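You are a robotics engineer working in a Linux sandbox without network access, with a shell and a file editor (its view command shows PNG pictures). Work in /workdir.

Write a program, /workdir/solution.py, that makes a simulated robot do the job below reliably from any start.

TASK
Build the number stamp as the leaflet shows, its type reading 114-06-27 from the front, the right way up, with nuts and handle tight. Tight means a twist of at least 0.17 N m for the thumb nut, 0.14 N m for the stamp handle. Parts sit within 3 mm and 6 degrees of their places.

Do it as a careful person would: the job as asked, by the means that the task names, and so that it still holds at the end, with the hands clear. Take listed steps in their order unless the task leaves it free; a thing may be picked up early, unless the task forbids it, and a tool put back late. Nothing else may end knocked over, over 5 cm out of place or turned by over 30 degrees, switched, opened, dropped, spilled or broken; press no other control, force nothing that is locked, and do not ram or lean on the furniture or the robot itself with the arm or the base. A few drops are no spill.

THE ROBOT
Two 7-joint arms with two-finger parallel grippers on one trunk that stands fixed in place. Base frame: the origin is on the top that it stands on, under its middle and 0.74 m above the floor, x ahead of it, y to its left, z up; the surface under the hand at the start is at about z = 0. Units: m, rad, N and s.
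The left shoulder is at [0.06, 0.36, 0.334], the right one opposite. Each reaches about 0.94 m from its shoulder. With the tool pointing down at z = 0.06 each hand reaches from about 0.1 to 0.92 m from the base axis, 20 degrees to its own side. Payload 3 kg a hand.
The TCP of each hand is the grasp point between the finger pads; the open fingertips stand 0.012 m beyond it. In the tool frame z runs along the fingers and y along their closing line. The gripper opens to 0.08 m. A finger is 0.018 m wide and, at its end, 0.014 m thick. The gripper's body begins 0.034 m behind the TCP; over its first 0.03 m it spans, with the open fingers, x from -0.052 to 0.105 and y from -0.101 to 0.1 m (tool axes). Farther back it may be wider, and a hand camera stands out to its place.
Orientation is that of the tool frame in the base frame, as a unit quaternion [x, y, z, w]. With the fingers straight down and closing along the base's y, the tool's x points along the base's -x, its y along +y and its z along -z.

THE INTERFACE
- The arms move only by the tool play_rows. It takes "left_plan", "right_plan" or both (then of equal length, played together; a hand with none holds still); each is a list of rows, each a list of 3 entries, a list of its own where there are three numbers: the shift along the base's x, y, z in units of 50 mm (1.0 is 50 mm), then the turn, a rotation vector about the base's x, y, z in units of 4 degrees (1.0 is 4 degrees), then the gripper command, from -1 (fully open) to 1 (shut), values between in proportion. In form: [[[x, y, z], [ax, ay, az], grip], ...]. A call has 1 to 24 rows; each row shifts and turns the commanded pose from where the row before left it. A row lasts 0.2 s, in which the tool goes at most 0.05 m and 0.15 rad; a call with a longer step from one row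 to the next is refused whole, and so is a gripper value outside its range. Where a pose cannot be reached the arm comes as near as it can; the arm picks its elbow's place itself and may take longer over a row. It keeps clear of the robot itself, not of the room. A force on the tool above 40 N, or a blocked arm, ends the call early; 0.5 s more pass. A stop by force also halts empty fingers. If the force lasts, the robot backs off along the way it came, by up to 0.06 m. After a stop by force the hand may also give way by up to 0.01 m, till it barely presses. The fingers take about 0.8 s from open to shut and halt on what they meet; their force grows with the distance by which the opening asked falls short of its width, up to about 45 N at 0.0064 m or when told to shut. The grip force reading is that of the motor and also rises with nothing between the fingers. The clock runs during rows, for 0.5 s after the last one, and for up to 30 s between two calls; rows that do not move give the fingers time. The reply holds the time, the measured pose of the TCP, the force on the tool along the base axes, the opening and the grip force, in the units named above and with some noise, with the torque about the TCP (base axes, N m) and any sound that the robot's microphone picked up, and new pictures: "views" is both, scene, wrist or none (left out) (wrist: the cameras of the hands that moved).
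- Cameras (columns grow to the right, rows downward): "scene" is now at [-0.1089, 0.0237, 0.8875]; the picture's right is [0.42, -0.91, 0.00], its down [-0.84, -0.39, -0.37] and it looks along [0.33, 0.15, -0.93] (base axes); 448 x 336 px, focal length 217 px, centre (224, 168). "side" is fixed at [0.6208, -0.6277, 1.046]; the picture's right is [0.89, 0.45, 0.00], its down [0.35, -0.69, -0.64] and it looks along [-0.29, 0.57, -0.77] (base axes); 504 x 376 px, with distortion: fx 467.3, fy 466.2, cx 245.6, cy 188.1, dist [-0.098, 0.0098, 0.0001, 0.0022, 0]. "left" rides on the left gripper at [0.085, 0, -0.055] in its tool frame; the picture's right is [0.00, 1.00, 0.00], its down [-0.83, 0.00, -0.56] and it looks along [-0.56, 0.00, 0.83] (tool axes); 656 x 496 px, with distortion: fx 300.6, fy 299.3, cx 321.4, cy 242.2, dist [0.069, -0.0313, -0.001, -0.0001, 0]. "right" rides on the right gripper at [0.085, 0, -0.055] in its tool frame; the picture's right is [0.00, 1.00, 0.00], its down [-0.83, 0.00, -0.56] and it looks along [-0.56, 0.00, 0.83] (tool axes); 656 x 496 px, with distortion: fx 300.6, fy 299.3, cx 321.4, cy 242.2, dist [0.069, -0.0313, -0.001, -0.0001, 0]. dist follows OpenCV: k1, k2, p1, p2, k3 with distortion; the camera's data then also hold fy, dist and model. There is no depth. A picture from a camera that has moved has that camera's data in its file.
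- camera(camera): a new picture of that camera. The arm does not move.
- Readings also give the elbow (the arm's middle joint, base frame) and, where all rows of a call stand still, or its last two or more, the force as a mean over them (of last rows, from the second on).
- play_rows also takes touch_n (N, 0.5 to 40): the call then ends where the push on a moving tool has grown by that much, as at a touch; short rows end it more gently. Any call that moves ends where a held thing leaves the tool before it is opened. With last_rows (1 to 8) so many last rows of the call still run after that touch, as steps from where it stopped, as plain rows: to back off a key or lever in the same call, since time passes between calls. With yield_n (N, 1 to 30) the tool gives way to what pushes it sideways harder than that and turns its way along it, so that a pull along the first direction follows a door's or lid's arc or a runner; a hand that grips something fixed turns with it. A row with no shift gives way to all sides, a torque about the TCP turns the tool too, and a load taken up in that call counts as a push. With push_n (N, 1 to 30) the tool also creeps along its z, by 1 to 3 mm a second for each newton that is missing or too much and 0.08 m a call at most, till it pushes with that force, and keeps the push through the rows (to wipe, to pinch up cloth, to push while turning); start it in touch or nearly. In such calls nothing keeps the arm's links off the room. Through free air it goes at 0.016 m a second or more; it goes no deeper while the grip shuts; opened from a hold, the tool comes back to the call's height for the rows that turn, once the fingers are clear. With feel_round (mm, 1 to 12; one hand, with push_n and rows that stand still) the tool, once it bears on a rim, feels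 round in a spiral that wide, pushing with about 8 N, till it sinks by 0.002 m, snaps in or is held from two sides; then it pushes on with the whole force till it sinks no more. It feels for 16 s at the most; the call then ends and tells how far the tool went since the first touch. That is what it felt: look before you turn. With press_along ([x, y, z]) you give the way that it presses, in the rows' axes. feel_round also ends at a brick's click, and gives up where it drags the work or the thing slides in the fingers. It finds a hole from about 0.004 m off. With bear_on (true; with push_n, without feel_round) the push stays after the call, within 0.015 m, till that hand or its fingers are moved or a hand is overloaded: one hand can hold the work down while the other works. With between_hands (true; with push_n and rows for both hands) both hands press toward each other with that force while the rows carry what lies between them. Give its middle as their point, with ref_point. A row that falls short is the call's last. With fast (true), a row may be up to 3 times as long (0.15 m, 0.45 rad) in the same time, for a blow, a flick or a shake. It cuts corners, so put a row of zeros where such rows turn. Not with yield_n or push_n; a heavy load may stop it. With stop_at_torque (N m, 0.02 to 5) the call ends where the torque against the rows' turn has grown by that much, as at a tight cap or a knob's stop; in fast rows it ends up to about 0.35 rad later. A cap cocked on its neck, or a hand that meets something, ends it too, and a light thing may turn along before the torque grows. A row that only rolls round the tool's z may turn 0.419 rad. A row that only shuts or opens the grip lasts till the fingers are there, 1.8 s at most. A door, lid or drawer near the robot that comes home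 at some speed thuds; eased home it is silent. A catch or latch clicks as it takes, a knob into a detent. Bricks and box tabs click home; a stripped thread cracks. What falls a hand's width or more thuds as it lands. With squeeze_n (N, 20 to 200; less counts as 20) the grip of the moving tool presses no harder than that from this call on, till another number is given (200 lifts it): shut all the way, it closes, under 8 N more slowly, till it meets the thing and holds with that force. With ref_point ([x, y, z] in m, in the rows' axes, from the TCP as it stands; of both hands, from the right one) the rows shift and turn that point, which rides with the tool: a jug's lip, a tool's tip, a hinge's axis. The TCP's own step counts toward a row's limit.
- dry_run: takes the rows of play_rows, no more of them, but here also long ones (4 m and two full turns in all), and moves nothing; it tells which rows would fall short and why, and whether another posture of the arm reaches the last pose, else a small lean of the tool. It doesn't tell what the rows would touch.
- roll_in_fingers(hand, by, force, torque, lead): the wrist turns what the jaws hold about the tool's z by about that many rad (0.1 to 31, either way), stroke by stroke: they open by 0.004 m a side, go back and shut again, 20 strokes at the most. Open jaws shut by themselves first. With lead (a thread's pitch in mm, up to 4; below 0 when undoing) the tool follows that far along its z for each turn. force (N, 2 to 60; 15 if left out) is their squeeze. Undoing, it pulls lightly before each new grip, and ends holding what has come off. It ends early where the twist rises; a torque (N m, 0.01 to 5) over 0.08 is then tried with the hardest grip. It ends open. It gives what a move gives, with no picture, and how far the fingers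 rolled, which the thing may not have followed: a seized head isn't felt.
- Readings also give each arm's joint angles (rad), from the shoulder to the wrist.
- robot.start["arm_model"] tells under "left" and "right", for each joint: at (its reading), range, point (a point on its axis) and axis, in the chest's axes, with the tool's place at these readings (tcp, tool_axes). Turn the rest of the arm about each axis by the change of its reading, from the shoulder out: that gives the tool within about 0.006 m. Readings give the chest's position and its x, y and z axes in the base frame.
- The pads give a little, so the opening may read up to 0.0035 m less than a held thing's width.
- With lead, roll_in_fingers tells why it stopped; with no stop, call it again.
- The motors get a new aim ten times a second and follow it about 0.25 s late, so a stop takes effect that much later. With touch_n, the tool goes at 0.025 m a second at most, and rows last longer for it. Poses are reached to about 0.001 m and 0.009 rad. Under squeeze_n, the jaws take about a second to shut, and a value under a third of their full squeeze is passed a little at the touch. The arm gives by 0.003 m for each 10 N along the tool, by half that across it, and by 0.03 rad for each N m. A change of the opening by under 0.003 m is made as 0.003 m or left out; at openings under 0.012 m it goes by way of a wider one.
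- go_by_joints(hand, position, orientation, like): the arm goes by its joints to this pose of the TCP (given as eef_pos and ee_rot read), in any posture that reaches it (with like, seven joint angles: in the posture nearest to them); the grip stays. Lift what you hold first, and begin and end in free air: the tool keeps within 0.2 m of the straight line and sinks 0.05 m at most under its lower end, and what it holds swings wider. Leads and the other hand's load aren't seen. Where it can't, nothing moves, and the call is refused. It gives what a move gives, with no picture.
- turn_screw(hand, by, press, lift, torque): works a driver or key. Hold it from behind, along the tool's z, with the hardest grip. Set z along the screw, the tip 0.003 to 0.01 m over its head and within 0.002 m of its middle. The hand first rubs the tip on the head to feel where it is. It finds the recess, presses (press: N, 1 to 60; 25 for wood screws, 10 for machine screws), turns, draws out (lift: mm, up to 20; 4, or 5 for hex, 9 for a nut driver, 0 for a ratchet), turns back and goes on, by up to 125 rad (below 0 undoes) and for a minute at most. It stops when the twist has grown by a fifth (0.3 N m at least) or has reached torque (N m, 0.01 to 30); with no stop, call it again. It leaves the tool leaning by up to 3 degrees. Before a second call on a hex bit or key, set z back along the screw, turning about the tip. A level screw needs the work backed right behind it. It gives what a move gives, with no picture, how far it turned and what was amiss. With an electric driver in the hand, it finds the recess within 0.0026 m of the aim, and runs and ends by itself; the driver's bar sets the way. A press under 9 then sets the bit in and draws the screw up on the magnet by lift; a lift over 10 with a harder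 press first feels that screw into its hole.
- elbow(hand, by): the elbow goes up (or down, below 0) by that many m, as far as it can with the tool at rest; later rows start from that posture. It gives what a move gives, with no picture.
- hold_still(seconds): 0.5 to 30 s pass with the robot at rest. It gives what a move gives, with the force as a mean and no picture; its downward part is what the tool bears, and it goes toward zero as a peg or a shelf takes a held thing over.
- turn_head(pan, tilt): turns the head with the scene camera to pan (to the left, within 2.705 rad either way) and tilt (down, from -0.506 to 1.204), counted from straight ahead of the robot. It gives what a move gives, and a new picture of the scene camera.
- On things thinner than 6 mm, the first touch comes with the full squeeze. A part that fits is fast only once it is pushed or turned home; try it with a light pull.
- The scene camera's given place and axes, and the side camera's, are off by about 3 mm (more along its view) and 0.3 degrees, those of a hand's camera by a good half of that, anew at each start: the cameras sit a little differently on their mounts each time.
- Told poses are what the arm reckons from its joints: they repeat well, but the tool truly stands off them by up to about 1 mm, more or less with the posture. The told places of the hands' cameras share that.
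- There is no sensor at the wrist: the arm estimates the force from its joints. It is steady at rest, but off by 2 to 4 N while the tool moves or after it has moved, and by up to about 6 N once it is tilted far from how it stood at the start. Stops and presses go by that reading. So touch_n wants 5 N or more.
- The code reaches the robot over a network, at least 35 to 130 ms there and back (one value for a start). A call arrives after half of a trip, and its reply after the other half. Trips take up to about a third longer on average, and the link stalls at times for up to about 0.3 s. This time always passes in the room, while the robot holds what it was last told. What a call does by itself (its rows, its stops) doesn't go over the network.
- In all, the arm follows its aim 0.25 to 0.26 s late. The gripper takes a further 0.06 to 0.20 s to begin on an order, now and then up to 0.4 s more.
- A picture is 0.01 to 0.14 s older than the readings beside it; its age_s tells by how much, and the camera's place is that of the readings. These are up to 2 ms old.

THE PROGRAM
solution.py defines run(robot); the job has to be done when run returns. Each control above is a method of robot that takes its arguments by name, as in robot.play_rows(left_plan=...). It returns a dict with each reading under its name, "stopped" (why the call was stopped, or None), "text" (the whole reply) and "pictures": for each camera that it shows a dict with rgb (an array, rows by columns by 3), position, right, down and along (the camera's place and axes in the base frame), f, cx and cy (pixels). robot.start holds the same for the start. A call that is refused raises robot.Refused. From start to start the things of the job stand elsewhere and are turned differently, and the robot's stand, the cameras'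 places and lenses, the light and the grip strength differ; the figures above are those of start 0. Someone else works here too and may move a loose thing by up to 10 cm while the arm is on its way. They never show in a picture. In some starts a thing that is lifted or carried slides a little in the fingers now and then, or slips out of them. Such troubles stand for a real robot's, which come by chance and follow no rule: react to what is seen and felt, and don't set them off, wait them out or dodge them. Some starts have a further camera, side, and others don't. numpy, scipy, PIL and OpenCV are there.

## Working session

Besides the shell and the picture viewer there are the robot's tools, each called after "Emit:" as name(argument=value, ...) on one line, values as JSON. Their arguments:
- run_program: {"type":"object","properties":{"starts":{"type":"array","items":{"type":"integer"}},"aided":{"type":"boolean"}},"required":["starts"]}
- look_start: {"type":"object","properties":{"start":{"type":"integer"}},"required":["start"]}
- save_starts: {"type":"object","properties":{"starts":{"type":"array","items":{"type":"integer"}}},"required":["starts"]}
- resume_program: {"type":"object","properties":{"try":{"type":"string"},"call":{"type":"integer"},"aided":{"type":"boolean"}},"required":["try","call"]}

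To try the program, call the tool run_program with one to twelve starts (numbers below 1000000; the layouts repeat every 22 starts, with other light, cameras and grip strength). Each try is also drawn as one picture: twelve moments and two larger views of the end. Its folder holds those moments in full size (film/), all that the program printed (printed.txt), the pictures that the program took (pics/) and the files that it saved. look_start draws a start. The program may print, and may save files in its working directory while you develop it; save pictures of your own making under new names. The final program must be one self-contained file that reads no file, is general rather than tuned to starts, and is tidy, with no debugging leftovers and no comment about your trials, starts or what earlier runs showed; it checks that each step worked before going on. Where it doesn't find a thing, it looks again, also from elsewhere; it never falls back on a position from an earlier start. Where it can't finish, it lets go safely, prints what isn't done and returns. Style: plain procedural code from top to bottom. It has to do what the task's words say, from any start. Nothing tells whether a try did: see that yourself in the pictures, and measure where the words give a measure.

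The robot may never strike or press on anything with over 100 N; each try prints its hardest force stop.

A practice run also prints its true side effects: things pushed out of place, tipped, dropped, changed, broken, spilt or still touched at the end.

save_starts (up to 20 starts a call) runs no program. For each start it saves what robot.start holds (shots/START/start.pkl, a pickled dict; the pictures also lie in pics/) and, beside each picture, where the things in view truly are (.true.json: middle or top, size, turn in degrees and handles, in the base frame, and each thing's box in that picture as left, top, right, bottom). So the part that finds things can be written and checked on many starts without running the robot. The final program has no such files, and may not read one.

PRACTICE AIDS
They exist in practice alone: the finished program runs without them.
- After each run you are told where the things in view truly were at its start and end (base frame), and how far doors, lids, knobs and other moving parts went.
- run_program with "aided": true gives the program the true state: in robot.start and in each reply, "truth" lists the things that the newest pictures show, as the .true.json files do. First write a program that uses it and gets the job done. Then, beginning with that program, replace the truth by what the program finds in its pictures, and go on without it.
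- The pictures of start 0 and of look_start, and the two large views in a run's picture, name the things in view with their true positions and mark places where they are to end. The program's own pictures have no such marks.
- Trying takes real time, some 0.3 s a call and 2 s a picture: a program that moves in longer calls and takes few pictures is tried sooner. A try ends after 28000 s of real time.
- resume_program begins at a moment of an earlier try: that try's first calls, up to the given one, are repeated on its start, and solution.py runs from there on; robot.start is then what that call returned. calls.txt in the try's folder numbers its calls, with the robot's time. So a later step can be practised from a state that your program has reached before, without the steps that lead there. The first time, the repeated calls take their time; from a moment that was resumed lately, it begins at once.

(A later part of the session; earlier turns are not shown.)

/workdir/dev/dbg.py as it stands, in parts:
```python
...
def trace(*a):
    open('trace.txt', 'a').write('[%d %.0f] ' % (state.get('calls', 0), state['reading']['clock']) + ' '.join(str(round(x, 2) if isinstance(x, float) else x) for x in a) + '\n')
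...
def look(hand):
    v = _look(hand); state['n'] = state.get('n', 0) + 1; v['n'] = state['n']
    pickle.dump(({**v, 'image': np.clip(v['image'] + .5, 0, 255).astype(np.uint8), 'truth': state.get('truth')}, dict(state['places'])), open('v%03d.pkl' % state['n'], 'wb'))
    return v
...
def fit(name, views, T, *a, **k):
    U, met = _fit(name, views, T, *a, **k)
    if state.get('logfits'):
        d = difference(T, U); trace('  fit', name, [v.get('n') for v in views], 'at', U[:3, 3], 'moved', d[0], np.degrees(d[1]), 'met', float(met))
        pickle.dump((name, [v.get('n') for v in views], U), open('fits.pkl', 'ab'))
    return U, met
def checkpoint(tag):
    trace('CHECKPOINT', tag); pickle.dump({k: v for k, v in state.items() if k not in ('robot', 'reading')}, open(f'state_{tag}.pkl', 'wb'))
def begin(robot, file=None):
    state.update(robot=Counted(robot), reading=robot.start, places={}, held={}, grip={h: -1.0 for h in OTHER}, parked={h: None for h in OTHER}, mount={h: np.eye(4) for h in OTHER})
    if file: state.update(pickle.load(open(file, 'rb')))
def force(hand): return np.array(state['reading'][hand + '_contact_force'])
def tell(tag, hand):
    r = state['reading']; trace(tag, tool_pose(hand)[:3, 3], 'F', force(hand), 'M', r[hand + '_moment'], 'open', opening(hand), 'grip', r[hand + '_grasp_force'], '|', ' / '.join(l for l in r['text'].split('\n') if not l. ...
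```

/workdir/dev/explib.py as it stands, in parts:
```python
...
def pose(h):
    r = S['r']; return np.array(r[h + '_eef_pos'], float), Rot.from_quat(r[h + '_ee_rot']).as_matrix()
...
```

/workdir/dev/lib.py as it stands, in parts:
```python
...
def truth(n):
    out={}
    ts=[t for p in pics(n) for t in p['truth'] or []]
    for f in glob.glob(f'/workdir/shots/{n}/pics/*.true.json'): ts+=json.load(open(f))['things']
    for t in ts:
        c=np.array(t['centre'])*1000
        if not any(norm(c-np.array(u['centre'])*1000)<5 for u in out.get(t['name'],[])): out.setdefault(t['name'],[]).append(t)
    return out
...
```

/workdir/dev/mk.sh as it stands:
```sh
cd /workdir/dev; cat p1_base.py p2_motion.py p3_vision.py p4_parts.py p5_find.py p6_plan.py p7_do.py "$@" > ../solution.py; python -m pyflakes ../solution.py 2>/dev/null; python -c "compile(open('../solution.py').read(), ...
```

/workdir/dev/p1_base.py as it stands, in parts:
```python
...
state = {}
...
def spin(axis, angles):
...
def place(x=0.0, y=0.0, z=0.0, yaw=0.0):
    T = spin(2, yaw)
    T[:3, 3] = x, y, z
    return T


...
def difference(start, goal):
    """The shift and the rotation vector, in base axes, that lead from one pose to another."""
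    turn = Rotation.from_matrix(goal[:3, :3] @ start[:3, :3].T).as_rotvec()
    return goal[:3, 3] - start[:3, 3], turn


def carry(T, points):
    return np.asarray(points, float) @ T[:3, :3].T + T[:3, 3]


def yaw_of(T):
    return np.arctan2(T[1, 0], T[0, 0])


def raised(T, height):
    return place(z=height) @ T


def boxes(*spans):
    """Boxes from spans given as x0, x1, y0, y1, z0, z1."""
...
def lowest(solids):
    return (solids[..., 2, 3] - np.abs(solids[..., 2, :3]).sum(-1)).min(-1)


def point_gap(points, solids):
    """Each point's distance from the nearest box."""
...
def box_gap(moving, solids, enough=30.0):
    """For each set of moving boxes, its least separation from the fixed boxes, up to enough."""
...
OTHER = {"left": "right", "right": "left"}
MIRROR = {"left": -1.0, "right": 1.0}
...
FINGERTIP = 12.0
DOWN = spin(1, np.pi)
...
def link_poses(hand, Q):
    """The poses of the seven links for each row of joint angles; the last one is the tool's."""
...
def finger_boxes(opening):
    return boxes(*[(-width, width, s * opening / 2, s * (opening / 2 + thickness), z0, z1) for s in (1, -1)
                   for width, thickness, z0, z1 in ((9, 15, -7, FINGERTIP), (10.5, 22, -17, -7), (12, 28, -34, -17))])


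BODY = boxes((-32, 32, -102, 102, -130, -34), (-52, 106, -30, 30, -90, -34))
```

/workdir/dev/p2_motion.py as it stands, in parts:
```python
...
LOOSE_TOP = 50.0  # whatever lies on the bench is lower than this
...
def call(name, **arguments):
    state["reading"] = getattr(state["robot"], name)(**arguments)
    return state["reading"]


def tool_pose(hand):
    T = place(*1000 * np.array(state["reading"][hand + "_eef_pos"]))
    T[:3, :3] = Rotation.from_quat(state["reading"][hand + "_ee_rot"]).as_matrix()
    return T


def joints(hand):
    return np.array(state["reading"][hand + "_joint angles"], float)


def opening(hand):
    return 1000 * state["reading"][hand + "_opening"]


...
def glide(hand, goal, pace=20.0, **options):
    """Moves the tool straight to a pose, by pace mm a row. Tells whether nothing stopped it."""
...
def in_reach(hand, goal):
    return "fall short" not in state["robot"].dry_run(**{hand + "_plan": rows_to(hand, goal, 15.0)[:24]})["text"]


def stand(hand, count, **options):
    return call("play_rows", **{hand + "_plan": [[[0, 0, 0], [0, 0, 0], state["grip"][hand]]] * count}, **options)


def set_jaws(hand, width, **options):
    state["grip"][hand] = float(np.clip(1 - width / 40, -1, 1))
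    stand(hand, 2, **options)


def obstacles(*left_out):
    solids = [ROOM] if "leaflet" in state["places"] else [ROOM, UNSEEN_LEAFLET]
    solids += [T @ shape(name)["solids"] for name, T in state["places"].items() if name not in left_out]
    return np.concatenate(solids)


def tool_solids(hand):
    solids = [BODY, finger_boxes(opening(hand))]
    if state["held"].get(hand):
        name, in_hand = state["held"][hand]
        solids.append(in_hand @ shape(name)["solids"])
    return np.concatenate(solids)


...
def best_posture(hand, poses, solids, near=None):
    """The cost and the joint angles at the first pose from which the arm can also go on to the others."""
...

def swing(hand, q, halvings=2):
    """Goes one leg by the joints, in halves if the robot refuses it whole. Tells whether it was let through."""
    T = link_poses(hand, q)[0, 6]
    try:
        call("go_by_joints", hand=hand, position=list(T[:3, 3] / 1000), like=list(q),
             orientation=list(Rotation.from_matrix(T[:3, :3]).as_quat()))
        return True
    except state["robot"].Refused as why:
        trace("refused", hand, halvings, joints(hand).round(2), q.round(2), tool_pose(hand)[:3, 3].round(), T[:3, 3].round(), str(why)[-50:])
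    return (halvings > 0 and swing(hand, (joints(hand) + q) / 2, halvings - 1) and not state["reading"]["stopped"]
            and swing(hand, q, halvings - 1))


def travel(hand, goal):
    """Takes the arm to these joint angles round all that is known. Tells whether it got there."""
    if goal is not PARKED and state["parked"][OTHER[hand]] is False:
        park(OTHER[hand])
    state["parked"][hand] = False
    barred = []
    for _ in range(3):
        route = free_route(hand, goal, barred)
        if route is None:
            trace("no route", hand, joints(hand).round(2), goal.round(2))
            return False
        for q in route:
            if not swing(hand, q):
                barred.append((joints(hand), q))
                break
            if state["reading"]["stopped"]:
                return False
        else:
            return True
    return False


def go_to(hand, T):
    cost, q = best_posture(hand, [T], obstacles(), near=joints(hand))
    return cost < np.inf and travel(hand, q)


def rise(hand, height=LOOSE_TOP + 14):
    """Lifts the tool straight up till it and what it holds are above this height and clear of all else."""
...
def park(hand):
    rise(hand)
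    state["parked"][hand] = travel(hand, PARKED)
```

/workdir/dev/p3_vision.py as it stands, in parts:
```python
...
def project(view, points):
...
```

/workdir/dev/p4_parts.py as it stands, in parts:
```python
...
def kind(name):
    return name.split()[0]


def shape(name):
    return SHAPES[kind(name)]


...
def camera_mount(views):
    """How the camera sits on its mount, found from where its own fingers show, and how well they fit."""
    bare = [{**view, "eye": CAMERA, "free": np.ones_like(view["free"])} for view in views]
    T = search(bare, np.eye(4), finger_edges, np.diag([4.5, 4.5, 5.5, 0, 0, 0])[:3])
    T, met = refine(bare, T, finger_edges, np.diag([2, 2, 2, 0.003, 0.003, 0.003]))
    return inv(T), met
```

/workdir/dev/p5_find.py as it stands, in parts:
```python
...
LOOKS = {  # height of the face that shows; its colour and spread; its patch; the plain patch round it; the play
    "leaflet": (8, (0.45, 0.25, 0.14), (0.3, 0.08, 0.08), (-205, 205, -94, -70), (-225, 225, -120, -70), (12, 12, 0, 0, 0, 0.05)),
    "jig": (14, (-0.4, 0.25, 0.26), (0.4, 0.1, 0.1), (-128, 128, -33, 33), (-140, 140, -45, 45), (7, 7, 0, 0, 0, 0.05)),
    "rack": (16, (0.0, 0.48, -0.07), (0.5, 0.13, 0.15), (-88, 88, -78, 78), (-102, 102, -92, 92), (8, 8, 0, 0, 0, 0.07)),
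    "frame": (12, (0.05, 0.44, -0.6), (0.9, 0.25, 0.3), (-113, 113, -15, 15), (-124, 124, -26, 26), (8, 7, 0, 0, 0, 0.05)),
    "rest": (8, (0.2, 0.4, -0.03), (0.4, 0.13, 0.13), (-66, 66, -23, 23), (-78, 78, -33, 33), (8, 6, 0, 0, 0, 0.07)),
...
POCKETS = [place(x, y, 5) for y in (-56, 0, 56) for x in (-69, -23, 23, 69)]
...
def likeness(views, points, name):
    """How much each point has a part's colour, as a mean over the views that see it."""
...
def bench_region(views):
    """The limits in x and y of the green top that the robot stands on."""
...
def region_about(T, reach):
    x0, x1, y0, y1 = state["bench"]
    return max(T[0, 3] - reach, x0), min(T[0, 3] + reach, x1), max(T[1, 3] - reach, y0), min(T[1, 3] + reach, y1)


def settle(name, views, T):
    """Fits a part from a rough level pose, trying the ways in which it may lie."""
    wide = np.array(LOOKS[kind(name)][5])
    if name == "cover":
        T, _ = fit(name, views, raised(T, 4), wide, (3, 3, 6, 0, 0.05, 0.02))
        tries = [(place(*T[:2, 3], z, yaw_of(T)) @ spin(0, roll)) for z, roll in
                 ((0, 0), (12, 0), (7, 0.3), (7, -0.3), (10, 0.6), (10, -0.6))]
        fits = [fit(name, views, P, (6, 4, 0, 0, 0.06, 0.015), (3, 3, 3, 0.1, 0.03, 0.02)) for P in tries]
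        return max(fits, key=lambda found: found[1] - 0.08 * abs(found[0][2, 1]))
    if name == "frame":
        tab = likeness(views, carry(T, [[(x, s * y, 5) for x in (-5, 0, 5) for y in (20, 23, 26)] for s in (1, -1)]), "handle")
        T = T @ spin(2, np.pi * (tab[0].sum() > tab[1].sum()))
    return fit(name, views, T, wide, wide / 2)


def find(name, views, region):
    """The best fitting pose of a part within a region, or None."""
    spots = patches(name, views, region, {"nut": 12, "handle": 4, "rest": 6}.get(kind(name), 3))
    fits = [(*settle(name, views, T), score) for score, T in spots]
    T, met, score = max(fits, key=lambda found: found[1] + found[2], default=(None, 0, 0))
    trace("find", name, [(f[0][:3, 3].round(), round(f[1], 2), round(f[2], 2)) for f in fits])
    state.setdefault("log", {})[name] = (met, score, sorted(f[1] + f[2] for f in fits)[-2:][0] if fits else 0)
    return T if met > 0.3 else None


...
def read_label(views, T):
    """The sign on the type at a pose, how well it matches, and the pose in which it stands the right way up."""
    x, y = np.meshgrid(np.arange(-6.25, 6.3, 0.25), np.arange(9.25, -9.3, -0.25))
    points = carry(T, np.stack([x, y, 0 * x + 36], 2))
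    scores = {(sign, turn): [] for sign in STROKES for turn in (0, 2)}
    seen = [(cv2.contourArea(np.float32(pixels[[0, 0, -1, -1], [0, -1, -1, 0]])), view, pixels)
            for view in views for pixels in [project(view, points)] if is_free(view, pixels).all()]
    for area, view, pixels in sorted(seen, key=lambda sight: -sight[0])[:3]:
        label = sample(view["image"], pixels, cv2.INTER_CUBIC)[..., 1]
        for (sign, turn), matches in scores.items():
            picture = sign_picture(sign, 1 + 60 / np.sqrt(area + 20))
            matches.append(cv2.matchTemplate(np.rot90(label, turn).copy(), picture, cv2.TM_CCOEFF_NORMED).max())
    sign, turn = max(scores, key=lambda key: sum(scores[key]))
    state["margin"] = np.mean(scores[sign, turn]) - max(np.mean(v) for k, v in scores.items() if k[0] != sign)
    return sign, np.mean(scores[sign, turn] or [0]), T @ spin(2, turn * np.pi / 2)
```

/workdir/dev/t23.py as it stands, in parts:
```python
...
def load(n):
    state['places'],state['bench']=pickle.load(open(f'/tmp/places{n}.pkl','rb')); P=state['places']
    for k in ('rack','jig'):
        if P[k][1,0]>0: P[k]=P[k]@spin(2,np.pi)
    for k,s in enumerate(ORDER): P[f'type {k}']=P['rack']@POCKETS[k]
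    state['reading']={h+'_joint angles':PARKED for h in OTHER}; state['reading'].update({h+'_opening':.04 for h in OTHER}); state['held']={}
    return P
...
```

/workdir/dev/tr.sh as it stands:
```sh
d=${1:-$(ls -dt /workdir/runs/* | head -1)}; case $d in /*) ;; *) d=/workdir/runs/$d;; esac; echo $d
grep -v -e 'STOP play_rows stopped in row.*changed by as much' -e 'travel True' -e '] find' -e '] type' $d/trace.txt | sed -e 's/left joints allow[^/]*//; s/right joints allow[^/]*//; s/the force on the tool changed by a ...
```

View /tmp/m.png

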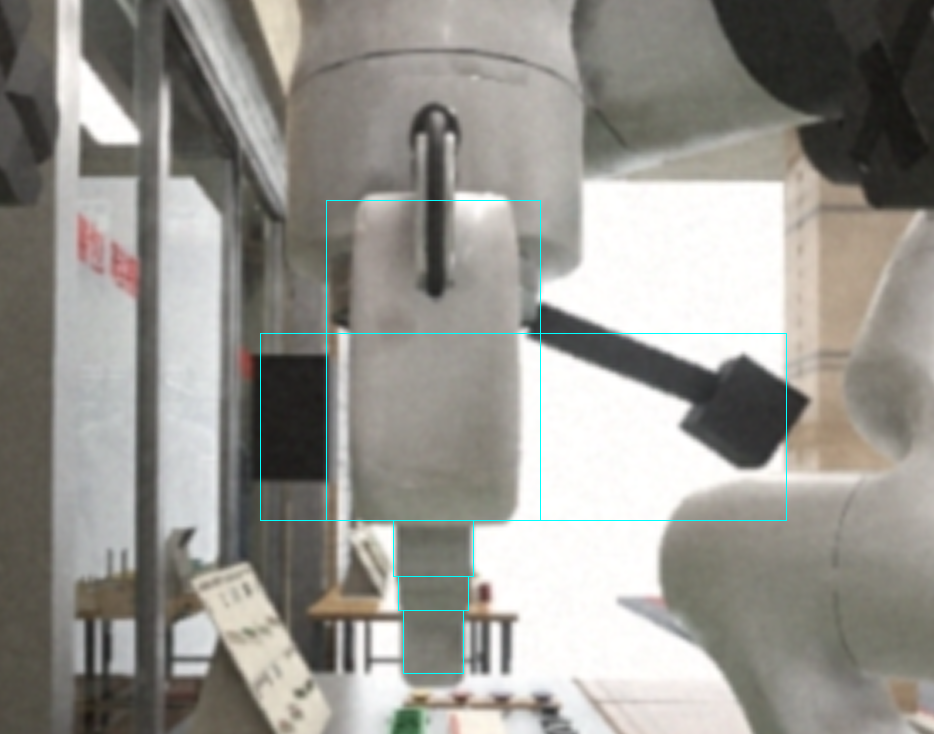

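```bash
cd /workdir/dev && python - <<'E'
from lib import *
for n in range(22):
    t=truth(n); print(n,{k[:5]:sorted(int(x['yaw']) for x in v) for k,v in t.items() if 'type' in k})
E
python - <<'E'
import sys; sys.path.insert(0,'/workdir/dev')
from lib import *
import os
ims=[]
for n in range(1,23):
    f='/workdir/runs/011_start10/v%03d.pkl'%n
    if not os.path.exists(f): continue
    v,P=pickle.load(open(f,'rb')); 
    R=pickle.load(open('/workdir/runs/011_start10/state_survey.pkl','rb'))['places']['rack']
    e=carry(inv(R),v['eye'][:3,3]); u=project(v,R[:3,3]); print(n,e,u)
E
```

```text
0 {'numbe': [-56, -56, -56, -56, -56, -56, -56], 'dash ': [-56, -56], 'spare': [-56, -56, -56]}
1 {'numbe': [-57, -57, -57, -57, -57, -57, -57], 'dash ': [-57, -57], 'spare': [-57, -57, -57], 'type ': [-57]}
2 {'numbe': [-89, -89, -89, -89, -89, -89, -89], 'dash ': [-89, -89], 'spare': [-89, -89, -89], 'type ': [-89]}
3 {'numbe': [-103, -103, -103, -103, -103, -103, -103], 'dash ': [-103, -103], 'spare': [-103, -103, -103], 'type ': [-103]}
4 {'numbe': [-64, -64, -64, -64, -64, -64, -64], 'dash ': [-64, -64], 'spare': [-64, -64, -64], 'type ': [-64]}
5 {'numbe': [-97, -97, -97, -97, -97, -97, -97], 'dash ': [-97, -97], 'spare': [-97, -97, -97], 'type ': [-97]}
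6 {'numbe': [-72, -72, -72, -72, -72, -72, -72], 'dash ': [-72, -72], 'spare': [-72, -72, -72], 'type ': [-72]}
7 {'numbe': [-77, -77, -77, -77, -77, -77, -77], 'dash ': [-77, -77], 'spare': [-77, -77, -77], 'type ': [-77]}
8 {'numbe': [-99, -99, -99, -99, -99, -99, -99], 'dash ': [-99, -99], 'spare': [-99, -99, -99], 'type ': [-99]}
9 {'numbe': [-93, -93, -93, -93, -93, -93, -93], 'dash ': [-93, -93], 'spare': [-93, -93, -93], 'type ': [-93]}
10 {'numbe': [-80, -80, -80, -80, -80, -80, -80], 'dash ': [-80, -80], 'spare': [-80, -80, -80], 'type ': [-80]}
11 {'numbe': [-74, -74, -74, -74, -74, -74, -74], 'dash ': [-74, -74], 'spare': [-74, -74, -74], 'type ': [-74]}
12 {'numbe': [-93, -93, -93, -93, -93, -93, -93], 'dash ': [-93, -93], 'spare': [-93, -93, -93], 'type ': [-93]}
13 {'numbe': [-71, -71, -71, -71, -71, -71, -71], 'dash ': [-71, -71], 'spare': [-71, -71, -71], 'type ': [-71]}
14 {'numbe': [-68, -68, -68, -68, -68, -68, -68], 'dash ': [-68, -68], 'spare': [-68, -68, -68], 'type ': [-68]}
15 {'numbe': [-107, -107, -107, -107, -107, -107, -107], 'dash ': [-107, -107], 'spare': [-107, -107, -107], 'type ': [-107]}
16 {'numbe': [-70, -70, -70, -70, -70, -70, -70], 'dash ': [-70, -70], 'spare': [-70, -70, -70], 'type ': [-70]}
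17 {'numbe': [-97, -97, -97, -97, -97, -97, -97], 'dash ': [-97, -97], 'spare': [-97, -97, -97]}
18 {'numbe': [-104, -104, -104, -104, -104, -104, -104], 'dash ': [-104, -104], 'spare': [-104, -104, -104], 'type ': [-104]}
19 {'numbe': [-103, -103, -103, -103, -103, -103, -103], 'dash ': [-103, -103], 'spare': [-103, -103, -103], 'type ': [-103]}
20 {'numbe': [-57, -57, -57, -57, -57, -57, -57], 'dash ': [-57, -57], 'spare': [-57, -57, -57], 'type ': [-57]}
21 {'numbe': [-114, -114, -114, -114, -114, -114, -114], 'dash ': [-114, -114], 'spare': [-114, -114, -114], 'type ': [-114]}
1 [-229.03  -50.35  400.06] [155.27 309.29]
2 [-229.03  -50.35  400.06] [155.27 309.29]
3 [-229.03  -50.35  399.96] [155.26 309.3 ]
4 [-231.16  -50.55  397.95] [153.01 309.95]
5 [-29.79  66.8  427.61] [292.92 199.31]
6 [206.98  26.77 427.65] [463.3  198.49]
7 [  88.1  -135.99  397.44] [404.86 332.32]
8 [ 717.78 -210.06  400.36] [869.52 306.74]
9 [ 717.79 -210.05  400.17] [869.68 306.81]
10 [ 717.8  -210.05  400.17] [869.62 306.8 ]
11 [ 718.43 -210.74  399.44] [872.65 308.3 ]
12 [565.03 -33.09 429.31] [725.76 198.46]
13 [ 406.96 -189.28  399.15] [661.47 336.7 ]
14 [220.72 -45.72 133.8 ] [-9000. -9000.]
15 [223.38 -44.64  82.99] [-9000. -9000.]
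16 [223.02 -44.14 136.85] [-9000. -9000.]
17 [164.26 -99.96 131.39] [-9000. -9000.]
18 [165.29 -97.08 101.62] [-9000. -9000.]
19 [166.61 -98.45  90.14] [-9000. -9000.]
20 [167.35 -98.6  130.49] [-9000. -9000.]
```

```bash
cd /workdir/dev && python - <<'E'
s=open('p1_base.py').read()
s=s.replace('''BODY = boxes((-32, 32, -102, 102, -130, -34), (-52, 106, -30, 30, -90, -34))''','''BODY = boxes((-26, 26, -102, 102, -130, -34), (-53, 45, -45, 45, -130, -43), (45, 107, -22, 22, -95, -46))''')
s=s.replace('''def raised(T, height):''','''def lean_of(T):
    return np.arccos(np.clip(T[2, 2], -1, 1))


def raised(T, height):''')
open('p1_base.py','w').write(s)

s=open('p2_motion.py').read()
s=s.replace('''    state["reading"] = getattr(state["robot"], name)(**arguments)
    return state["reading"]
''','''    """Calls the robot and keeps its reply. A part that has left the fingers is noted as missing there."""
    reading = state["reading"] = getattr(state["robot"], name)(**arguments)
    for hand, (part, in_hand) in list(state["held"].items()):
        if opening(hand) < 9 or "held thing" in (reading["stopped"] or ""):
            trace("LOST", part, opening(hand), tool_pose(hand)[:3, 3])
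            state["missing"][part] = tool_pose(hand) @ in_hand
            del state["held"][hand]
    return reading
''')
s=s.replace('''    if state["held"].get(hand):
        name, in_hand''','''    if hand in state["held"]:
        name, in_hand''')
a=s.index('def swing('); b=s.index('def travel(')
s=s[:a]+'''def swing(hand, q):
    """Goes one leg by the joints. What the robot refuses is gone in halves, and a short rest by rows."""
    T = link_poses(hand, q)[0, 6]
    try:
        return not call("go_by_joints", hand=hand, position=list(T[:3, 3] / 1000), like=list(q),
                        orientation=list(Rotation.from_matrix(T[:3, :3]).as_quat()))["stopped"]
    except state["robot"].Refused as why:
        trace("refused", hand, joints(hand).round(2), q.round(2), tool_pose(hand)[:3, 3].round(), T[:3, 3].round(), str(why)[-40:])
    if np.abs(q - joints(hand)).max() > 0.5:
        return swing(hand, (joints(hand) + q) / 2) and swing(hand, q)
    return in_reach(hand, T) and glide(hand, T) and np.abs(q - joints(hand)).max() < 0.5


'''+s[b:]
s=s.replace('''            if not swing(hand, q):
                barred.append((joints(hand), q))
                break
            if state["reading"]["stopped"]:
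                return False
        else:
            return True
    return False
''','''            if not swing(hand, q):
                barred.append((joints(hand), q))
                break
        else:
            return True
        if state["reading"]["stopped"]:
            break
    return False
''')
s=s.replace('''    cost, q = best_posture(hand, [T], obstacles(), near=joints(hand))
    return cost < np.inf and travel(hand, q)''','''    cost, q = best_posture(hand, [T], obstacles(), near=joints(hand))
    return cost < np.inf and box_gap(T @ tool_solids(hand), obstacles()) > 15 and travel(hand, q)''')
open('p2_motion.py','w').write(s)

s=open('p5_find.py').read()
s=s.replace('''    state.setdefault("log", {})[name] = (met, score, sorted(f[1] + f[2] for f in fits)[-2:][0] if fits else 0)
    return T if met > 0.3 else None''','''    return T if met > 0.45 else None''')
s=s.replace('''    state["margin"] = np.mean(scores[sign, turn]) - max(np.mean(v) for k, v in scores.items() if k[0] != sign)
    return sign, np.mean(scores[sign, turn] or [0]), T @ spin(2, turn * np.pi / 2)''','''    return sign, np.mean(scores[sign, turn] or [0]), T @ spin(2, (sign != "-") * turn * np.pi / 2)''')
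s=s.replace('''        return max(fits, key=lambda found: found[1] - 0.08 * abs(found[0][2, 1]))
''','''        T, met = max(fits, key=lambda found: found[1] - 0.08 * abs(found[0][2, 1]))
        level = place(*T[:2, 3], 12 * (T[2, 3] > 7), yaw_of(T))
        flat, flat_met = fit(name, views, level, (3, 2, 0, 0, 0, 0.01), (2, 2, 0, 0, 0, 0.01))
        return (flat, flat_met) if flat_met > met - 0.12 else (T, met)
''')
open('p5_find.py','w').write(s)
E
cat > p6_plan.py <<'E'


# ---------------------------------------------------------------- choosing grasps

TILTS = np.radians([0, 10, -10, 20, -20, 30, -30, 40, -40, 50, 60])
TIPPING_TILTS = np.radians([62, 58, 54, 50, 66, -36, -40, -44])
ROUND = [(yaw, 0, 0) for yaw in range(0, 360, 20)]
ALONG = (0, 25, -25, 50, -50, 75, -75, 100, -100)
HOLDS = {  # turns of the jaws (degrees, width's change, cost); width; places along it; fingertip heights with their costs
    "frame": ([(0, 0, 0), (180, 0, 0)], 32, ALONG, ((2, 0), (7.5, 0.1))),
    "type": ([(0, 0, 0), (180, 0, 0), (90, -6, 1.5), (270, -6, 1.5)], 20, (0,), ((18, 0), (25, 0.8))),
    "cover": ([(0, 0, 0), (180, 0, 0)], 30, ALONG, ((-5, 0), (0.5, 0.2))),
    "nut": (ROUND, 23, (0,), ((2.5, 0),)),
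    "handle": (ROUND, 30, (0,), ((16, 0),)),
}
TIPPING_HEIGHT = {"type": 33.5, "nut": 14.5, "handle": 29.0}


def is_fallen(name, T):
    return kind(name) in TIPPING_HEIGHT and lean_of(T) > 0.8


def grasps(name, T):
    """The ways to hold a part that has a pose, cheapest first: cost, the tool's pose in the part's axes, width."""
    turns, width, places, floors = HOLDS[kind(name)]
    found = []
    if is_fallen(name, T):
        upward = np.arctan2(T[2, 1], T[2, 0])
        if kind(name) == "type":
            upward = np.round(upward / (np.pi / 2)) * np.pi / 2
            width -= 6 * abs(np.sin(upward))
        for (rank, tilt), shift in itertools.product(enumerate(TIPPING_TILTS), np.arange(0, 10, 1.5)):
            G = place(0, 0, TIPPING_HEIGHT[kind(name)], upward) @ place(shift, yaw=np.pi * (tilt < 0)) @ spin(1, tilt) @ DOWN
            found.append((0.1 * rank + 0.3 * shift, G, width))
    else:
        for (yaw, change, turn_cost), x, (floor, floor_cost), tilt in itertools.product(turns, places, floors, TILTS):
            z = floor + FINGERTIP * np.cos(tilt) + 9 * abs(np.sin(tilt))
            cost = turn_cost + floor_cost + (x / 55) ** 2 + 2 * abs(tilt) + 2 * tilt ** 2
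            found.append((cost, place(x, 0, z, np.radians(yaw)) @ spin(1, tilt) @ DOWN, width + change))
    return sorted(found, key=lambda grasp: grasp[0])


def as_gripped(name, T):
    """The pose to which grasps refer: a cover that lies canted is taken with level jaws at its lower edge."""
    if name != "cover":
        return T
    roll = np.arcsin(T[2, 1])
    return raised(T @ spin(0, -roll), -15 * abs(np.sin(roll)))


def hover_above(tool, carried, solids):
    """The pose straight above a tool pose at which the hand and what it carries are free to travel."""
    lifts = np.arange(30.0, 130, 10)
    moving = np.array([raised(tool, lift) for lift in lifts])[:, None] @ carried
    clear = (lowest(moving) >= LOOSE_TOP + 12) & (box_gap(moving, solids) >= 16)
    return raised(tool, lifts[clear.argmax()] if clear.any() else 70)


def access(name, hand, T, G, width, drops=(0,)):
    """How a hand can come down to hold a part at a pose: cost, posture above it, jaws' opening, drop."""
    solids = obstacles(name)
    near = solids[np.array([point_gap(T[:3, 3], [solid]) for solid in solids]) < 260]
    for drop, spare in itertools.product(drops, (16, 10, 6)):
        tool = raised(T, drop) @ G
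        path = np.array([raised(tool, lift) for lift in (0, 15, 30)])[:, None]
        around = np.concatenate([near, raised(T, drop) @ shape(name)["solids"]])
        fingers, body = path @ finger_boxes(width + spare), path @ BODY
        if (min(box_gap(fingers, around).min(), lowest(fingers).min()) > 0.2
                and min(box_gap(body, around).min(), lowest(body).min()) > 3):
            carried = np.concatenate([BODY, finger_boxes(width + spare), inv(G) @ shape(name)["solids"]])
            cost, q = best_posture(hand, [hover_above(tool, carried, near), tool], solids)
            return {"cost": cost + (16 - spare) / 25 + drop / 10, "q": q, "jaws": width + spare, "drop": drop}
    return {"cost": np.inf}


def plan_move(name, T, goals, barred=(), limit=12.0, drops=(0,), plumb=False):
    """The cheapest way for one hand to take a part from a pose to one of the goals, or None."""
    best, known = None, {}
    for (cost, G, width), hand in itertools.product(grasps(name, T), OTHER):
        if cost + 0.6 > limit:
            break
        tool = as_gripped(name, T) @ G
        if plumb and G[2, 2] > -0.999 or any(h == hand and np.allclose(tool[:3, :3], R[:3, :3], atol=0.12) for h, R in barred):
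            continue
        taking = access(name, hand, as_gripped(name, T), G, width)
        for goal in goals if cost + taking["cost"] + 0.3 < limit else []:
            key = hand, width, (np.round(goal @ G, 1) + 0).tobytes()
            if key not in known:
                known[key] = access(name, hand, goal, G, width, drops)
            if cost + taking["cost"] + known[key]["cost"] < limit:
                best = {"hand": hand, "G": G, "width": width, "goal": goal, "take": taking, "put": known[key]}
                limit = cost + taking["cost"] + known[key]["cost"] - 0.1
                best["cost"] = limit
    return best


def free_spots(name):
    """Bare places on the bench where a part can be set down, the handiest first."""
    spots = [place(x, y, 0, -np.pi / 2) for x in range(200, 461, 20) for y in range(-400, 401, 20)]
    room = box_gap(np.array(spots)[:, None] @ shape(name)["solids"], obstacles(name), 60.0)
    handy = np.array([np.hypot(T[0, 3] - 370, T[1, 3] / 2) for T in spots]) - 5 * room
    found = []
    for k in np.argsort(handy):
        if room[k] > 22 and all(norm(spots[k][:2, 3] - T[:2, 3]) > 70 for T in found):
            found.append(spots[k])
    return found[:8]


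def plan_relay(name, T, goals, barred, plumb):
    """A way to stand a part on the bench, at a place from which it can go on to one of the goals, or None."""
    for spot in free_spots(name):
        turned_spots = [spot @ spin(2, yaw) for yaw in np.radians(range(0, 360, 30 if kind(name) == "type" else 180))]
        if not is_fallen(name, T):
            turned_spots = [P for P in turned_spots if not goals or plan_move(name, P, goals, limit=5, plumb=plumb)]
        elif kind(name) != "type":
            turned_spots = [spot @ spin(2, yaw) for yaw in np.radians(range(0, 360, 30))]
        plan = turned_spots and plan_move(name, T, turned_spots, barred, drops=(0, 8, 16) if kind(name) == "nut" else (0,))
        if plan:
            return plan
    return None
E
cat > p7_do.py <<'E'


# ---------------------------------------------------------------- looking round

SURVEY = {"left": [(230, 480, 400), (380, 300, 430), (380, 60, 430), (200, 150, 400)],
          "right": [(230, -480, 400), (380, -300, 430), (200, -170, 400)]}
THINGS = ("leaflet", "jig", "rack", "frame", "rest", "cover", "handle", "nut 1", "nut 2")


def looking_down(x, y, z, yaw=0.0):
    """The tool's pose that puts its camera at a point, looking straight down."""
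    return place(x, y, z, yaw) @ spin(1, 0.598) @ DOWN @ place(-85, 0, 55)


def clear_the_way():
    for hand in OTHER:
        T = tool_pose(hand)
        glide(hand, raised(T, max(0, 345 - T[2, 3])))
        glide(hand, place(min(0, 480 - T[0, 3])) @ tool_pose(hand))
    for hand in sorted(OTHER, key=lambda h: tool_pose(h)[1, 3] * MIRROR[h]):
        park(hand)


def calibrate(hand):
    views = []
    for width in (16, 46, 80):
        set_jaws(hand, width)
        views.append(look(hand))
    state["mount"][hand], met = camera_mount(views)
    state["calibrated"].add(hand)
    trace("mount", hand, state["mount"][hand][:3, 3], met)


def view_from(hand, point):
    """A list with the view straight down from a point, empty if the hand can't bring its camera there."""
    if not any(go_to(hand, looking_down(*point, yaw)) for yaw in (0, 0.8, -0.8)):
        return []
    if hand not in state["calibrated"]:
        calibrate(hand)
    if opening(hand) < 75:
        set_jaws(hand, 80)
    return [look(hand)]


def wide_views():
    hands = sorted(SURVEY, key=lambda hand: bool(state["parked"][hand]))
    return [view for hand in hands for point in SURVEY[hand] for view in view_from(hand, point)]


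def close_views(T, shifts=((0, 0), (-50, 70), (-50, -70))):
    """Views down on a place from near by, with whichever hand gets there."""
    x, y = np.clip(T[:2, 3], (230, -560), (430, 560))
    for hand in sorted(OTHER, key=lambda h: y * MIRROR[h] + 150 * bool(state["parked"][h])):
        views = [view for dx, dy in shifts for view in view_from(hand, (x + dx, y + dy, 255))]
        if views:
            return views
    return []


def note(name, T):
    """Keeps a thing's pose; the fronts of the jig and the rack are the sides that face the robot."""
    state["places"][name] = T @ spin(2, np.pi * (name in ("jig", "rack") and T[1, 0] > 0))
    state["missing"].pop(name, None)


def lose(name):
    state["missing"][name] = state["places"].pop(name)


def read_rack(views):
    """Notes the type that stand in the rack's pockets, with their signs."""
    for k, pocket in enumerate(POCKETS):
        name = f"type {k}"
        if name not in state["out of rack"]:
            T, _ = fit(name, views, state["places"]["rack"] @ pocket, (3, 3, 0, 0, 0, 0), (2, 2, 0, 0, 0, 0.03))
            sign, match, T = read_label(views, T)
            trace("type", k, sign, round(match, 2))
            if match > 0.55:
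                note(name, T)
                state["signs"][name] = sign
            elif name in state["places"]:
                lose(name)


def survey():
    """Finds the things on the bench. What doesn't show at first is looked for from elsewhere."""
    views = wide_views()
    state["bench"] = bench_region(views)
    for name in THINGS:
        T = find(name, views, state["bench"])
        if T is not None:
            note(name, T)
    for name in ("jig", "rack", "frame", "cover", "handle", "nut 1", "nut 2"):
        if name not in state["places"] and not locate(name):
            return name
    read_rack(close_views(state["places"]["rack"], ((0, -40), (0, 40))) or views)
    return None


def search_places(name):
    """Sets of views, each with the region that it covers: round where a part was last, then everywhere."""
    if name in state["missing"]:
        yield close_views(state["missing"][name]), region_about(state["missing"][name], 150)
    yield wide_views(), state["bench"]
    for x, y in itertools.product((400, 230), (0, 280, -280, 540, -540)):
        yield close_views(place(x, y), ((0, -40), (-30, 40))), region_about(place(x, y), 190)


def locate(name):
    """Looks for a thing till it is found. Tells whether it was."""
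    for views, region in search_places(name):
        if kind(name) == "type" and name not in state["out of rack"]:
            rack = find("rack", views, region_about(state["places"]["rack"], 220))
            if rack is not None:
                note("rack", rack)
                read_rack(views)
            if name in state["places"]:
                return True
        T = find(name, views, region) if views else None
        if T is not None:
            note(name, T)
            return True
    return False
E
cat > p8_hand.py <<'E'


# ---------------------------------------------------------------- handling parts

def shows(name, view, T, met):
    """Whether a view bears out that a part is at a fitted pose: by its edges, and by its label or colour."""
    if is_fallen(name, T) or name == "cover":
        return met > 0.45
    if kind(name) == "type":
        return met > 0.5 and read_label([view], T)[1] > 0.55
    z, _, _, (x0, x1, y0, y1) = LOOKS[kind(name)][:4]
    x, y = np.meshgrid(np.linspace(x0, x1, 12), np.linspace(y0, y1, 6))
    colour = likeness([view], carry(T, np.stack([x, y, 0 * x + z], 2)), name).mean()
    trace("colour", name, float(colour))
    return met > 0.45 and colour > 0.08


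def sight(name, hand, reach):
    """Looks at a part that is thought to be within reach of its known place. Tells whether it is."""
    view, T = look(hand), state["places"][name]
    turn = 0 if kind(name) in ("nut", "handle") and not is_fallen(name, T) else 0.006 * reach
    T, met = fit(name, [view], T, (reach, reach, 0, 0, 0, turn), (3, 3, 0, 0, 0, turn))
    if not shows(name, view, T, met):
        lose(name)
        return False
    if kind(name) == "type" and not is_fallen(name, T):
        state["signs"][name], _, T = read_label([view], T)
    note(name, T)
    return True


def refit_held(hand, view):
    """Corrects where the held part sits in the fingers, searching wider where it has slid."""
    name, in_hand = state["held"][hand]
    tool = view["tool"]
    T, met = fit(name, [view], tool @ in_hand, (0,) * 6, (1, 1, 0.7, 0.01, 0.015, 0.01), tool)
    if met < 0.85:
        slid, slid_met = fit(name, [view], tool @ in_hand, (6, 0, 6, 0, 0.2, 0), (2, 1, 2, 0.01, 0.05, 0.01), tool)
        if slid_met > met + 0.1:
            T = slid
    state["held"][hand], view["held"][name] = (name, inv(tool) @ T), T


def let_go(hand, jaws):
    name, in_hand = state["held"].pop(hand)
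    note(name, tool_pose(hand) @ in_hand)
    set_jaws(hand, jaws)
    rise(hand)


def take(name, plan):
    """Picks a part up as planned. Tells whether it is in the hand, or None if it isn't as the plan assumed."""
    hand, G, planned, sign = plan["hand"], plan["G"], state["places"][name], state["signs"].get(name)
    set_jaws(hand, plan["take"]["jaws"])
    if not travel(hand, plan["take"]["q"]):
        return False
    for reach, height in ((7, 18), (2, 3)):
        if not sight(name, hand, reach):
            return None
        T = state["places"][name]
        shift, turn = difference(planned, T)
        if norm(shift) > 8 or norm(turn) > 0.15 or state["signs"].get(name) != sign:
            return None
        T = as_gripped(name, T)
        glide(hand, raised(T @ G, height), 8, **({"touch_n": 8} if height < 10 else {}))
    glide(hand, T @ G, 2, touch_n=6)
    shift, turn = difference(T @ G, tool_pose(hand))
    trace("at grasp", shift, np.degrees(turn))
    if norm(shift) > 3.5 or norm(turn) > 0.06:
        return False
    set_jaws(hand, 0)
    stand(hand, 3)
    if abs(opening(hand) - plan["width"]) > 3.5:
        trace("bad grip", opening(hand))
        set_jaws(hand, plan["take"]["jaws"])
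        lose(name)
        return False
    in_hand = inv(tool_pose(hand)) @ T
    in_hand[1, 3] = inv(G)[1, 3]
    state["held"][hand] = name, in_hand
    state["out of rack"].add(name)
    del state["places"][name]
    rise(hand)
    return hand in state["held"] or None


def refit_host(host, view):
    T, met = fit(host, [view], state["places"][host], (3, 3, 0, 0, 0, 0.01), (2, 2, 0.7, 0.002, 0.002, 0.01))
    if met > 0.4:
        state["places"][host] = T
    return met > 0.4


def line_up(hand, host, seat, height):
    """Looks at the held part and its host and moves it to a height over its seat. Gives the tool's pose at the seat."""
    view = look(hand)
    refit_held(hand, view)
    name, in_hand = state["held"][hand]
    if name != "frame":
        refit_host(host, view)
    aim = state["places"][host] @ seat @ inv(in_hand)
    glide(hand, raised(aim, height), 6)
    return aim


def insert(hand, host, seat, entry):
    """Lowers the held part onto a seat, given in its host's axes, which it enters from this height."""
    for attempt in range(4):
        for height in (entry + 7, entry + 2):
            if hand not in state["held"]:
                return False
            aim = line_up(hand, host, seat, height)
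        glide(hand, raised(aim, -2.5), 2, touch_n=7)
        tell("down", hand); trace("err", difference(aim, tool_pose(hand))[0], np.degrees(difference(aim, tool_pose(hand))[1]))
        if attempt and hand in state["held"] and tool_pose(hand)[2, 3] > aim[2, 3] + 2.5:
            stand(hand, 5, push_n=6, feel_round=3, press_along=[0, 0, -1])
            tell("felt", hand); trace("err", difference(aim, tool_pose(hand))[0])
        if tool_pose(hand)[2, 3] < aim[2, 3] + 2.5:
            return hand in state["held"]
        glide(hand, raised(aim, entry + 7), 4)
    return False


def set_down(hand, plan=None):
    """Stands the held part on the bench: as planned, else on any bare place that the hand can get to."""
    name, in_hand = state["held"][hand]
    yaw = yaw_of(tool_pose(hand) @ in_hand) + np.pi / 2
    goals = [spot @ spin(2, yaw + turn) for spot in free_spots(name) for turn in (0, 0.8, -0.8)]
    for goal in ([plan["goal"]] if plan else []) + goals:
        way = access(name, hand, goal, inv(in_hand), opening(hand), (0, 2, 6, 11, 16))
        if way["cost"] < np.inf and travel(hand, way["q"]):
            refit_held(hand, look(hand))
            aim = raised(goal, way["drop"]) @ inv(state["held"][hand][1])
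            glide(hand, raised(aim, 14), 8)
            glide(hand, raised(aim, -2), 2, touch_n=6)
            if hand in state["held"]:
                let_go(hand, way["jaws"])
                note(name, place(*state["places"][name][:2, 3], 0, yaw_of(state["places"][name])))
        if hand not in state["held"]:
            return


def is_seated(name, hand, goal):
    """Looks whether a part sits at its goal, and notes its pose."""
    view = look(hand)
    turn = 0 if kind(name) in ("nut", "handle") else 0.03
    T, met = fit(name, [view], goal, (2, 2, 0, 0, 0, 0), (2, 2, 2, 0.02, 0.02, turn))
    shift, turn = difference(goal, T)
    seated = shows(name, view, T, met) and norm(shift[:2]) < 2.5 and abs(shift[2]) < 2.2 and norm(turn) < 0.07
    trace("seated", name, seated, shift, np.degrees(turn), float(met))
    note(name, raised(T, -shift[2]))
    if not seated:
        lose(name)
    return seated


def deliver(name, host, seats, entry, finish, plumb=False):
    """Brings a part to one of its seats on a host, by way of the bench where need be, and finishes it there."""
    barred, sign = [], state["signs"].get(name)
    for _ in range(9):
        if name not in state["places"] and not locate(name) or state["signs"].get(name) != sign:
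            return False
        T, goals = state["places"][name], [state["places"][host] @ seat for seat in seats]
        awry = is_fallen(name, T) or name == "cover" and abs(T[2, 1]) > 0.05
        direct = None if awry else plan_move(name, T, goals, barred, plumb=plumb)
        plan = direct or plan_relay(name, T, goals, barred, plumb)
        if plan is None:
            trace("no plan", name, T[:3].ravel())
            lose(name)
            barred.clear()
            continue
        hand, seat = plan["hand"], inv(state["places"][host]) @ plan["goal"]
        trace("=====", name, sign, "direct" if direct else "relay", hand, plan["cost"], plan["G"][:3].ravel(), plan["take"]["jaws"], plan["put"]["jaws"], T[:3, 3])
        if direct and name in ("frame", "cover") and travel(hand, plan["put"]["q"]):
            refit_host(host, look(hand))
        taken = take(name, plan)
        if taken and direct and travel(hand, plan["put"]["q"]) and insert(hand, host, seat, entry):
            if finish(name, plan, state["places"][host] @ seat):
                return True
        elif taken is False or direct and hand in state["held"]:
            barred.append((hand, as_gripped(name, T) @ plan["G"]))
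        rise(hand)
        if hand in state["held"]:
            set_down(hand, None if direct else plan)
    return False


def leave(name, plan, goal):
    let_go(plan["hand"], plan["put"]["jaws"])
    return is_seated(name, plan["hand"], goal)
E
cat > x6.py <<'E'

def stop_here(name, plan, goal):
    state['plan'] = plan; state['goal'] = goal; checkpoint(kind(name)); return True
def run(robot):
    begin(robot); P = state['places']
    clear_the_way(); trace('survey', survey(), state['signs']); checkpoint('survey'); state['logfits'] = 1
    trace(deliver('frame', 'jig', [place(z=17)], 7, leave))
    trace(deliver('cover', 'frame', [place(z=33.3), place(z=33.3, yaw=np.pi)], 13, leave)); near_truth(P['frame'])
    checkpoint('cover')
    deliver('nut 1', 'cover', [place(100, 0, 10, yaw) for yaw in np.radians(range(0, 360, 20))], 3, stop_here, True)
    hand = state['plan']['hand']; state['held'].clear()
    for k in range(3):
        call('roll_in_fingers', hand=hand, by=31, force=15, torque=0.22, lead=1.0); tell('rolled', hand); trace(joints(hand)); near_truth(state['goal'])
        look(hand); near_truth(state['goal'])
def near_truth(T):
    trace('truth', [(t['name'], t['centre'], t['yaw'], t['foot_top_z']) for t in state['truth'] if norm(np.array(t['centre'][:2]) * 1000 - T[:2, 3]) < 9])
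E
python - <<'E'
s=open('/workdir/dev/dbg.py').read()
s=s.replace("places={}, held={},","places={}, held={}, missing={}, signs={}, calibrated=set(),").replace("    if file:","    state['out of rack'] = set()\n    if file:")
open('/workdir/dev/dbg.py','w').write(s)
E
sh mk.sh dbg.py x6.py
```

```text
(no output)
```

Emit:
run_program(starts=[10], aided=true)

```text
start 10: the program crashed; ended at 55 s after 40 calls; force stops 0; side effects: none; picture: runs/016_start10/film.png
truly, at the start (base frame, m): stamp frame middle [0.328, -0.046, 0.023], turned -72.0 degrees; number type middle [0.313, 0.285, 0.023], turned -80.0 degrees; number type middle [0.376, 0.249, 0.023], turned -80.0 degrees; number type middle [0.274, 0.185, 0.023], turned -80.0 degrees; dash type middle [0.361, 0.34, 0.023], turned -80.0 degrees; number type middle [0.25, 0.321, 0.023], turned -80.0 degrees; number type middle [0.329, 0.195, 0.023], turned -80.0 degrees; dash type middle [0.266, 0.231, 0.023], turned -80.0 degrees; number type middle [0.369, 0.295, 0.023], turned -80.0 degrees; number type middle [0.306, 0.331, 0.023], turned -80.0 degrees; stamp cover middle [0.137, -0.153, 0.008], turned 97.0 degrees; thumb nut middle [0.428, -0.142, 0.008], turned 8.0 degrees; thumb nut middle [0.391, -0.263, 0.008], turned -125.0 degrees; stamp handle middle [0.469, -0.24, 0.018], turned -78.0 degrees; stamp leaflet middle [0.58, 0.035, 0.133], turned -86.0 degrees; cover rest middle [0.29, -0.29, 0.006], turned -90.0 degrees
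truly, at the end (base frame, m): stamp frame middle [0.328, -0.046, 0.023], turned -72.0 degrees; number type middle [0.313, 0.285, 0.023], turned -80.0 degrees; number type middle [0.376, 0.249, 0.023], turned -80.0 degrees; number type middle [0.274, 0.185, 0.023], turned -80.0 degrees; dash type middle [0.361, 0.34, 0.023], turned -80.0 degrees; number type middle [0.25, 0.321, 0.023], turned -80.0 degrees; number type middle [0.329, 0.195, 0.023], turned -80.0 degrees; dash type middle [0.266, 0.231, 0.023], turned -80.0 degrees; number type middle [0.369, 0.295, 0.023], turned -80.0 degrees; number type middle [0.306, 0.331, 0.023], turned -80.0 degrees; stamp cover middle [0.137, -0.153, 0.008], turned 97.0 degrees; thumb nut middle [0.428, -0.142, 0.008], turned 8.0 degrees; thumb nut middle [0.391, -0.263, 0.008], turned -125.0 degrees; stamp handle middle [0.469, -0.24, 0.018], turned -78.0 degrees; spare type middle [0.321, 0.24, 0.023], turned -80.0 degrees; type rack middle [0.317, 0.263, 0.008], turned -80.0 degrees
Traceback (most recent call last):
  File "solution.py", line 1187, in run
    trace(deliver('frame', 'jig', [place(z=17)], 7, leave))
          ^^^^^^^
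NameError: name 'deliver' is not defined
```

```bash
cd /workdir/dev && cat > chk.py <<'E'
import ast, builtins, sys, symtable
src=open('/workdir/solution.py').read(); top=symtable.symtable(src,'s','exec')
known={s.get_name() for s in top.get_symbols() if s.is_assigned() or s.is_imported() or s.is_namespace()}|set(dir(builtins)); used=set()
def walk(t):
    for s in t.get_symbols():
        if s.is_referenced() and (s.is_global() or t is top):
            used.add(s.get_name())
            if s.get_name() not in known: print('UNDEFINED',s.get_name(),'in',t.get_name())
    for c in t.get_children(): walk(c)
walk(top)
if len(sys.argv)>1: print('unused',known-used-set(dir(builtins)))
E
cat > mk.sh <<'E'
cd /workdir/dev; cat p1_base.py p2_motion.py p3_vision.py p4_parts.py p5_find.py p6_plan.py p7_do.py p8_hand.py "$@" > ../solution.py; python chk.py
E
sed -i "s|^    begin(robot); P = state\['places'\]|    begin(robot, '/workdir/runs/016_start10/state_survey.pkl'); P = state['places']; state['logfits'] = 1|; /clear_the_way(); trace('survey'/d" x6.py; sh mk.sh dbg.py x6.py; sh tr.sh | cut -c1-250; grep '] type' ../runs/016_start10/trace.txt | cut -d' ' -f4- | tr '\n' ';'
```

```text
/workdir/runs/016_start10
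[5 7] refused right [0.45 -0.22 0.08 2.28 0.02 1.08 0.52] [0. -0.9 0. 1.9 0. 1.7 -0.3] [471. -114. 345.] [310. -360. 722.] it found no way there; nothing moved
[14 18] mount left [-0.71 2. 1.92] 0.98775107
[29 33] mount right [0.01 -0.79 0.83] 0.9876394
[39 55] survey None {'type 0': '0', 'type 1': '3', 'type 2': '-', 'type 3': '4', 'type 4': '7', 'type 5': '1', 'type 6': '8', 'type 7': '6', 'type 8': '-', 'type 9': '2', 'type 10': '1', 'type 11': '5'}
[39 55] CHECKPOINT survey
0 0 0.91;1 3 0.9;2 - 0.95;3 4 0.9;4 7 0.94;5 1 0.91;6 8 0.81;7 6 0.87;8 - 0.95;9 2 0.91;10 1 0.9;11 5 0.87;
```

Emit:
resume_program(try="016_start10", call=40, aided=true)

```text
refused: call: 1 to 39 in that try
```

```bash
cd /workdir/dev && sh tr.sh | cut -c1-420
```

```text
/workdir/runs/016_start10
[5 7] refused right [0.45 -0.22 0.08 2.28 0.02 1.08 0.52] [0. -0.9 0. 1.9 0. 1.7 -0.3] [471. -114. 345.] [310. -360. 722.] it found no way there; nothing moved
[14 18] mount left [-0.71 2. 1.92] 0.98775107
[29 33] mount right [0.01 -0.79 0.83] 0.9876394
[39 55] survey None {'type 0': '0', 'type 1': '3', 'type 2': '-', 'type 3': '4', 'type 4': '7', 'type 5': '1', 'type 6': '8', 'type 7': '6', 'type 8': '-', 'type 9': '2', 'type 10': '1', 'type 11': '5'}
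[39 55] CHECKPOINT survey
```

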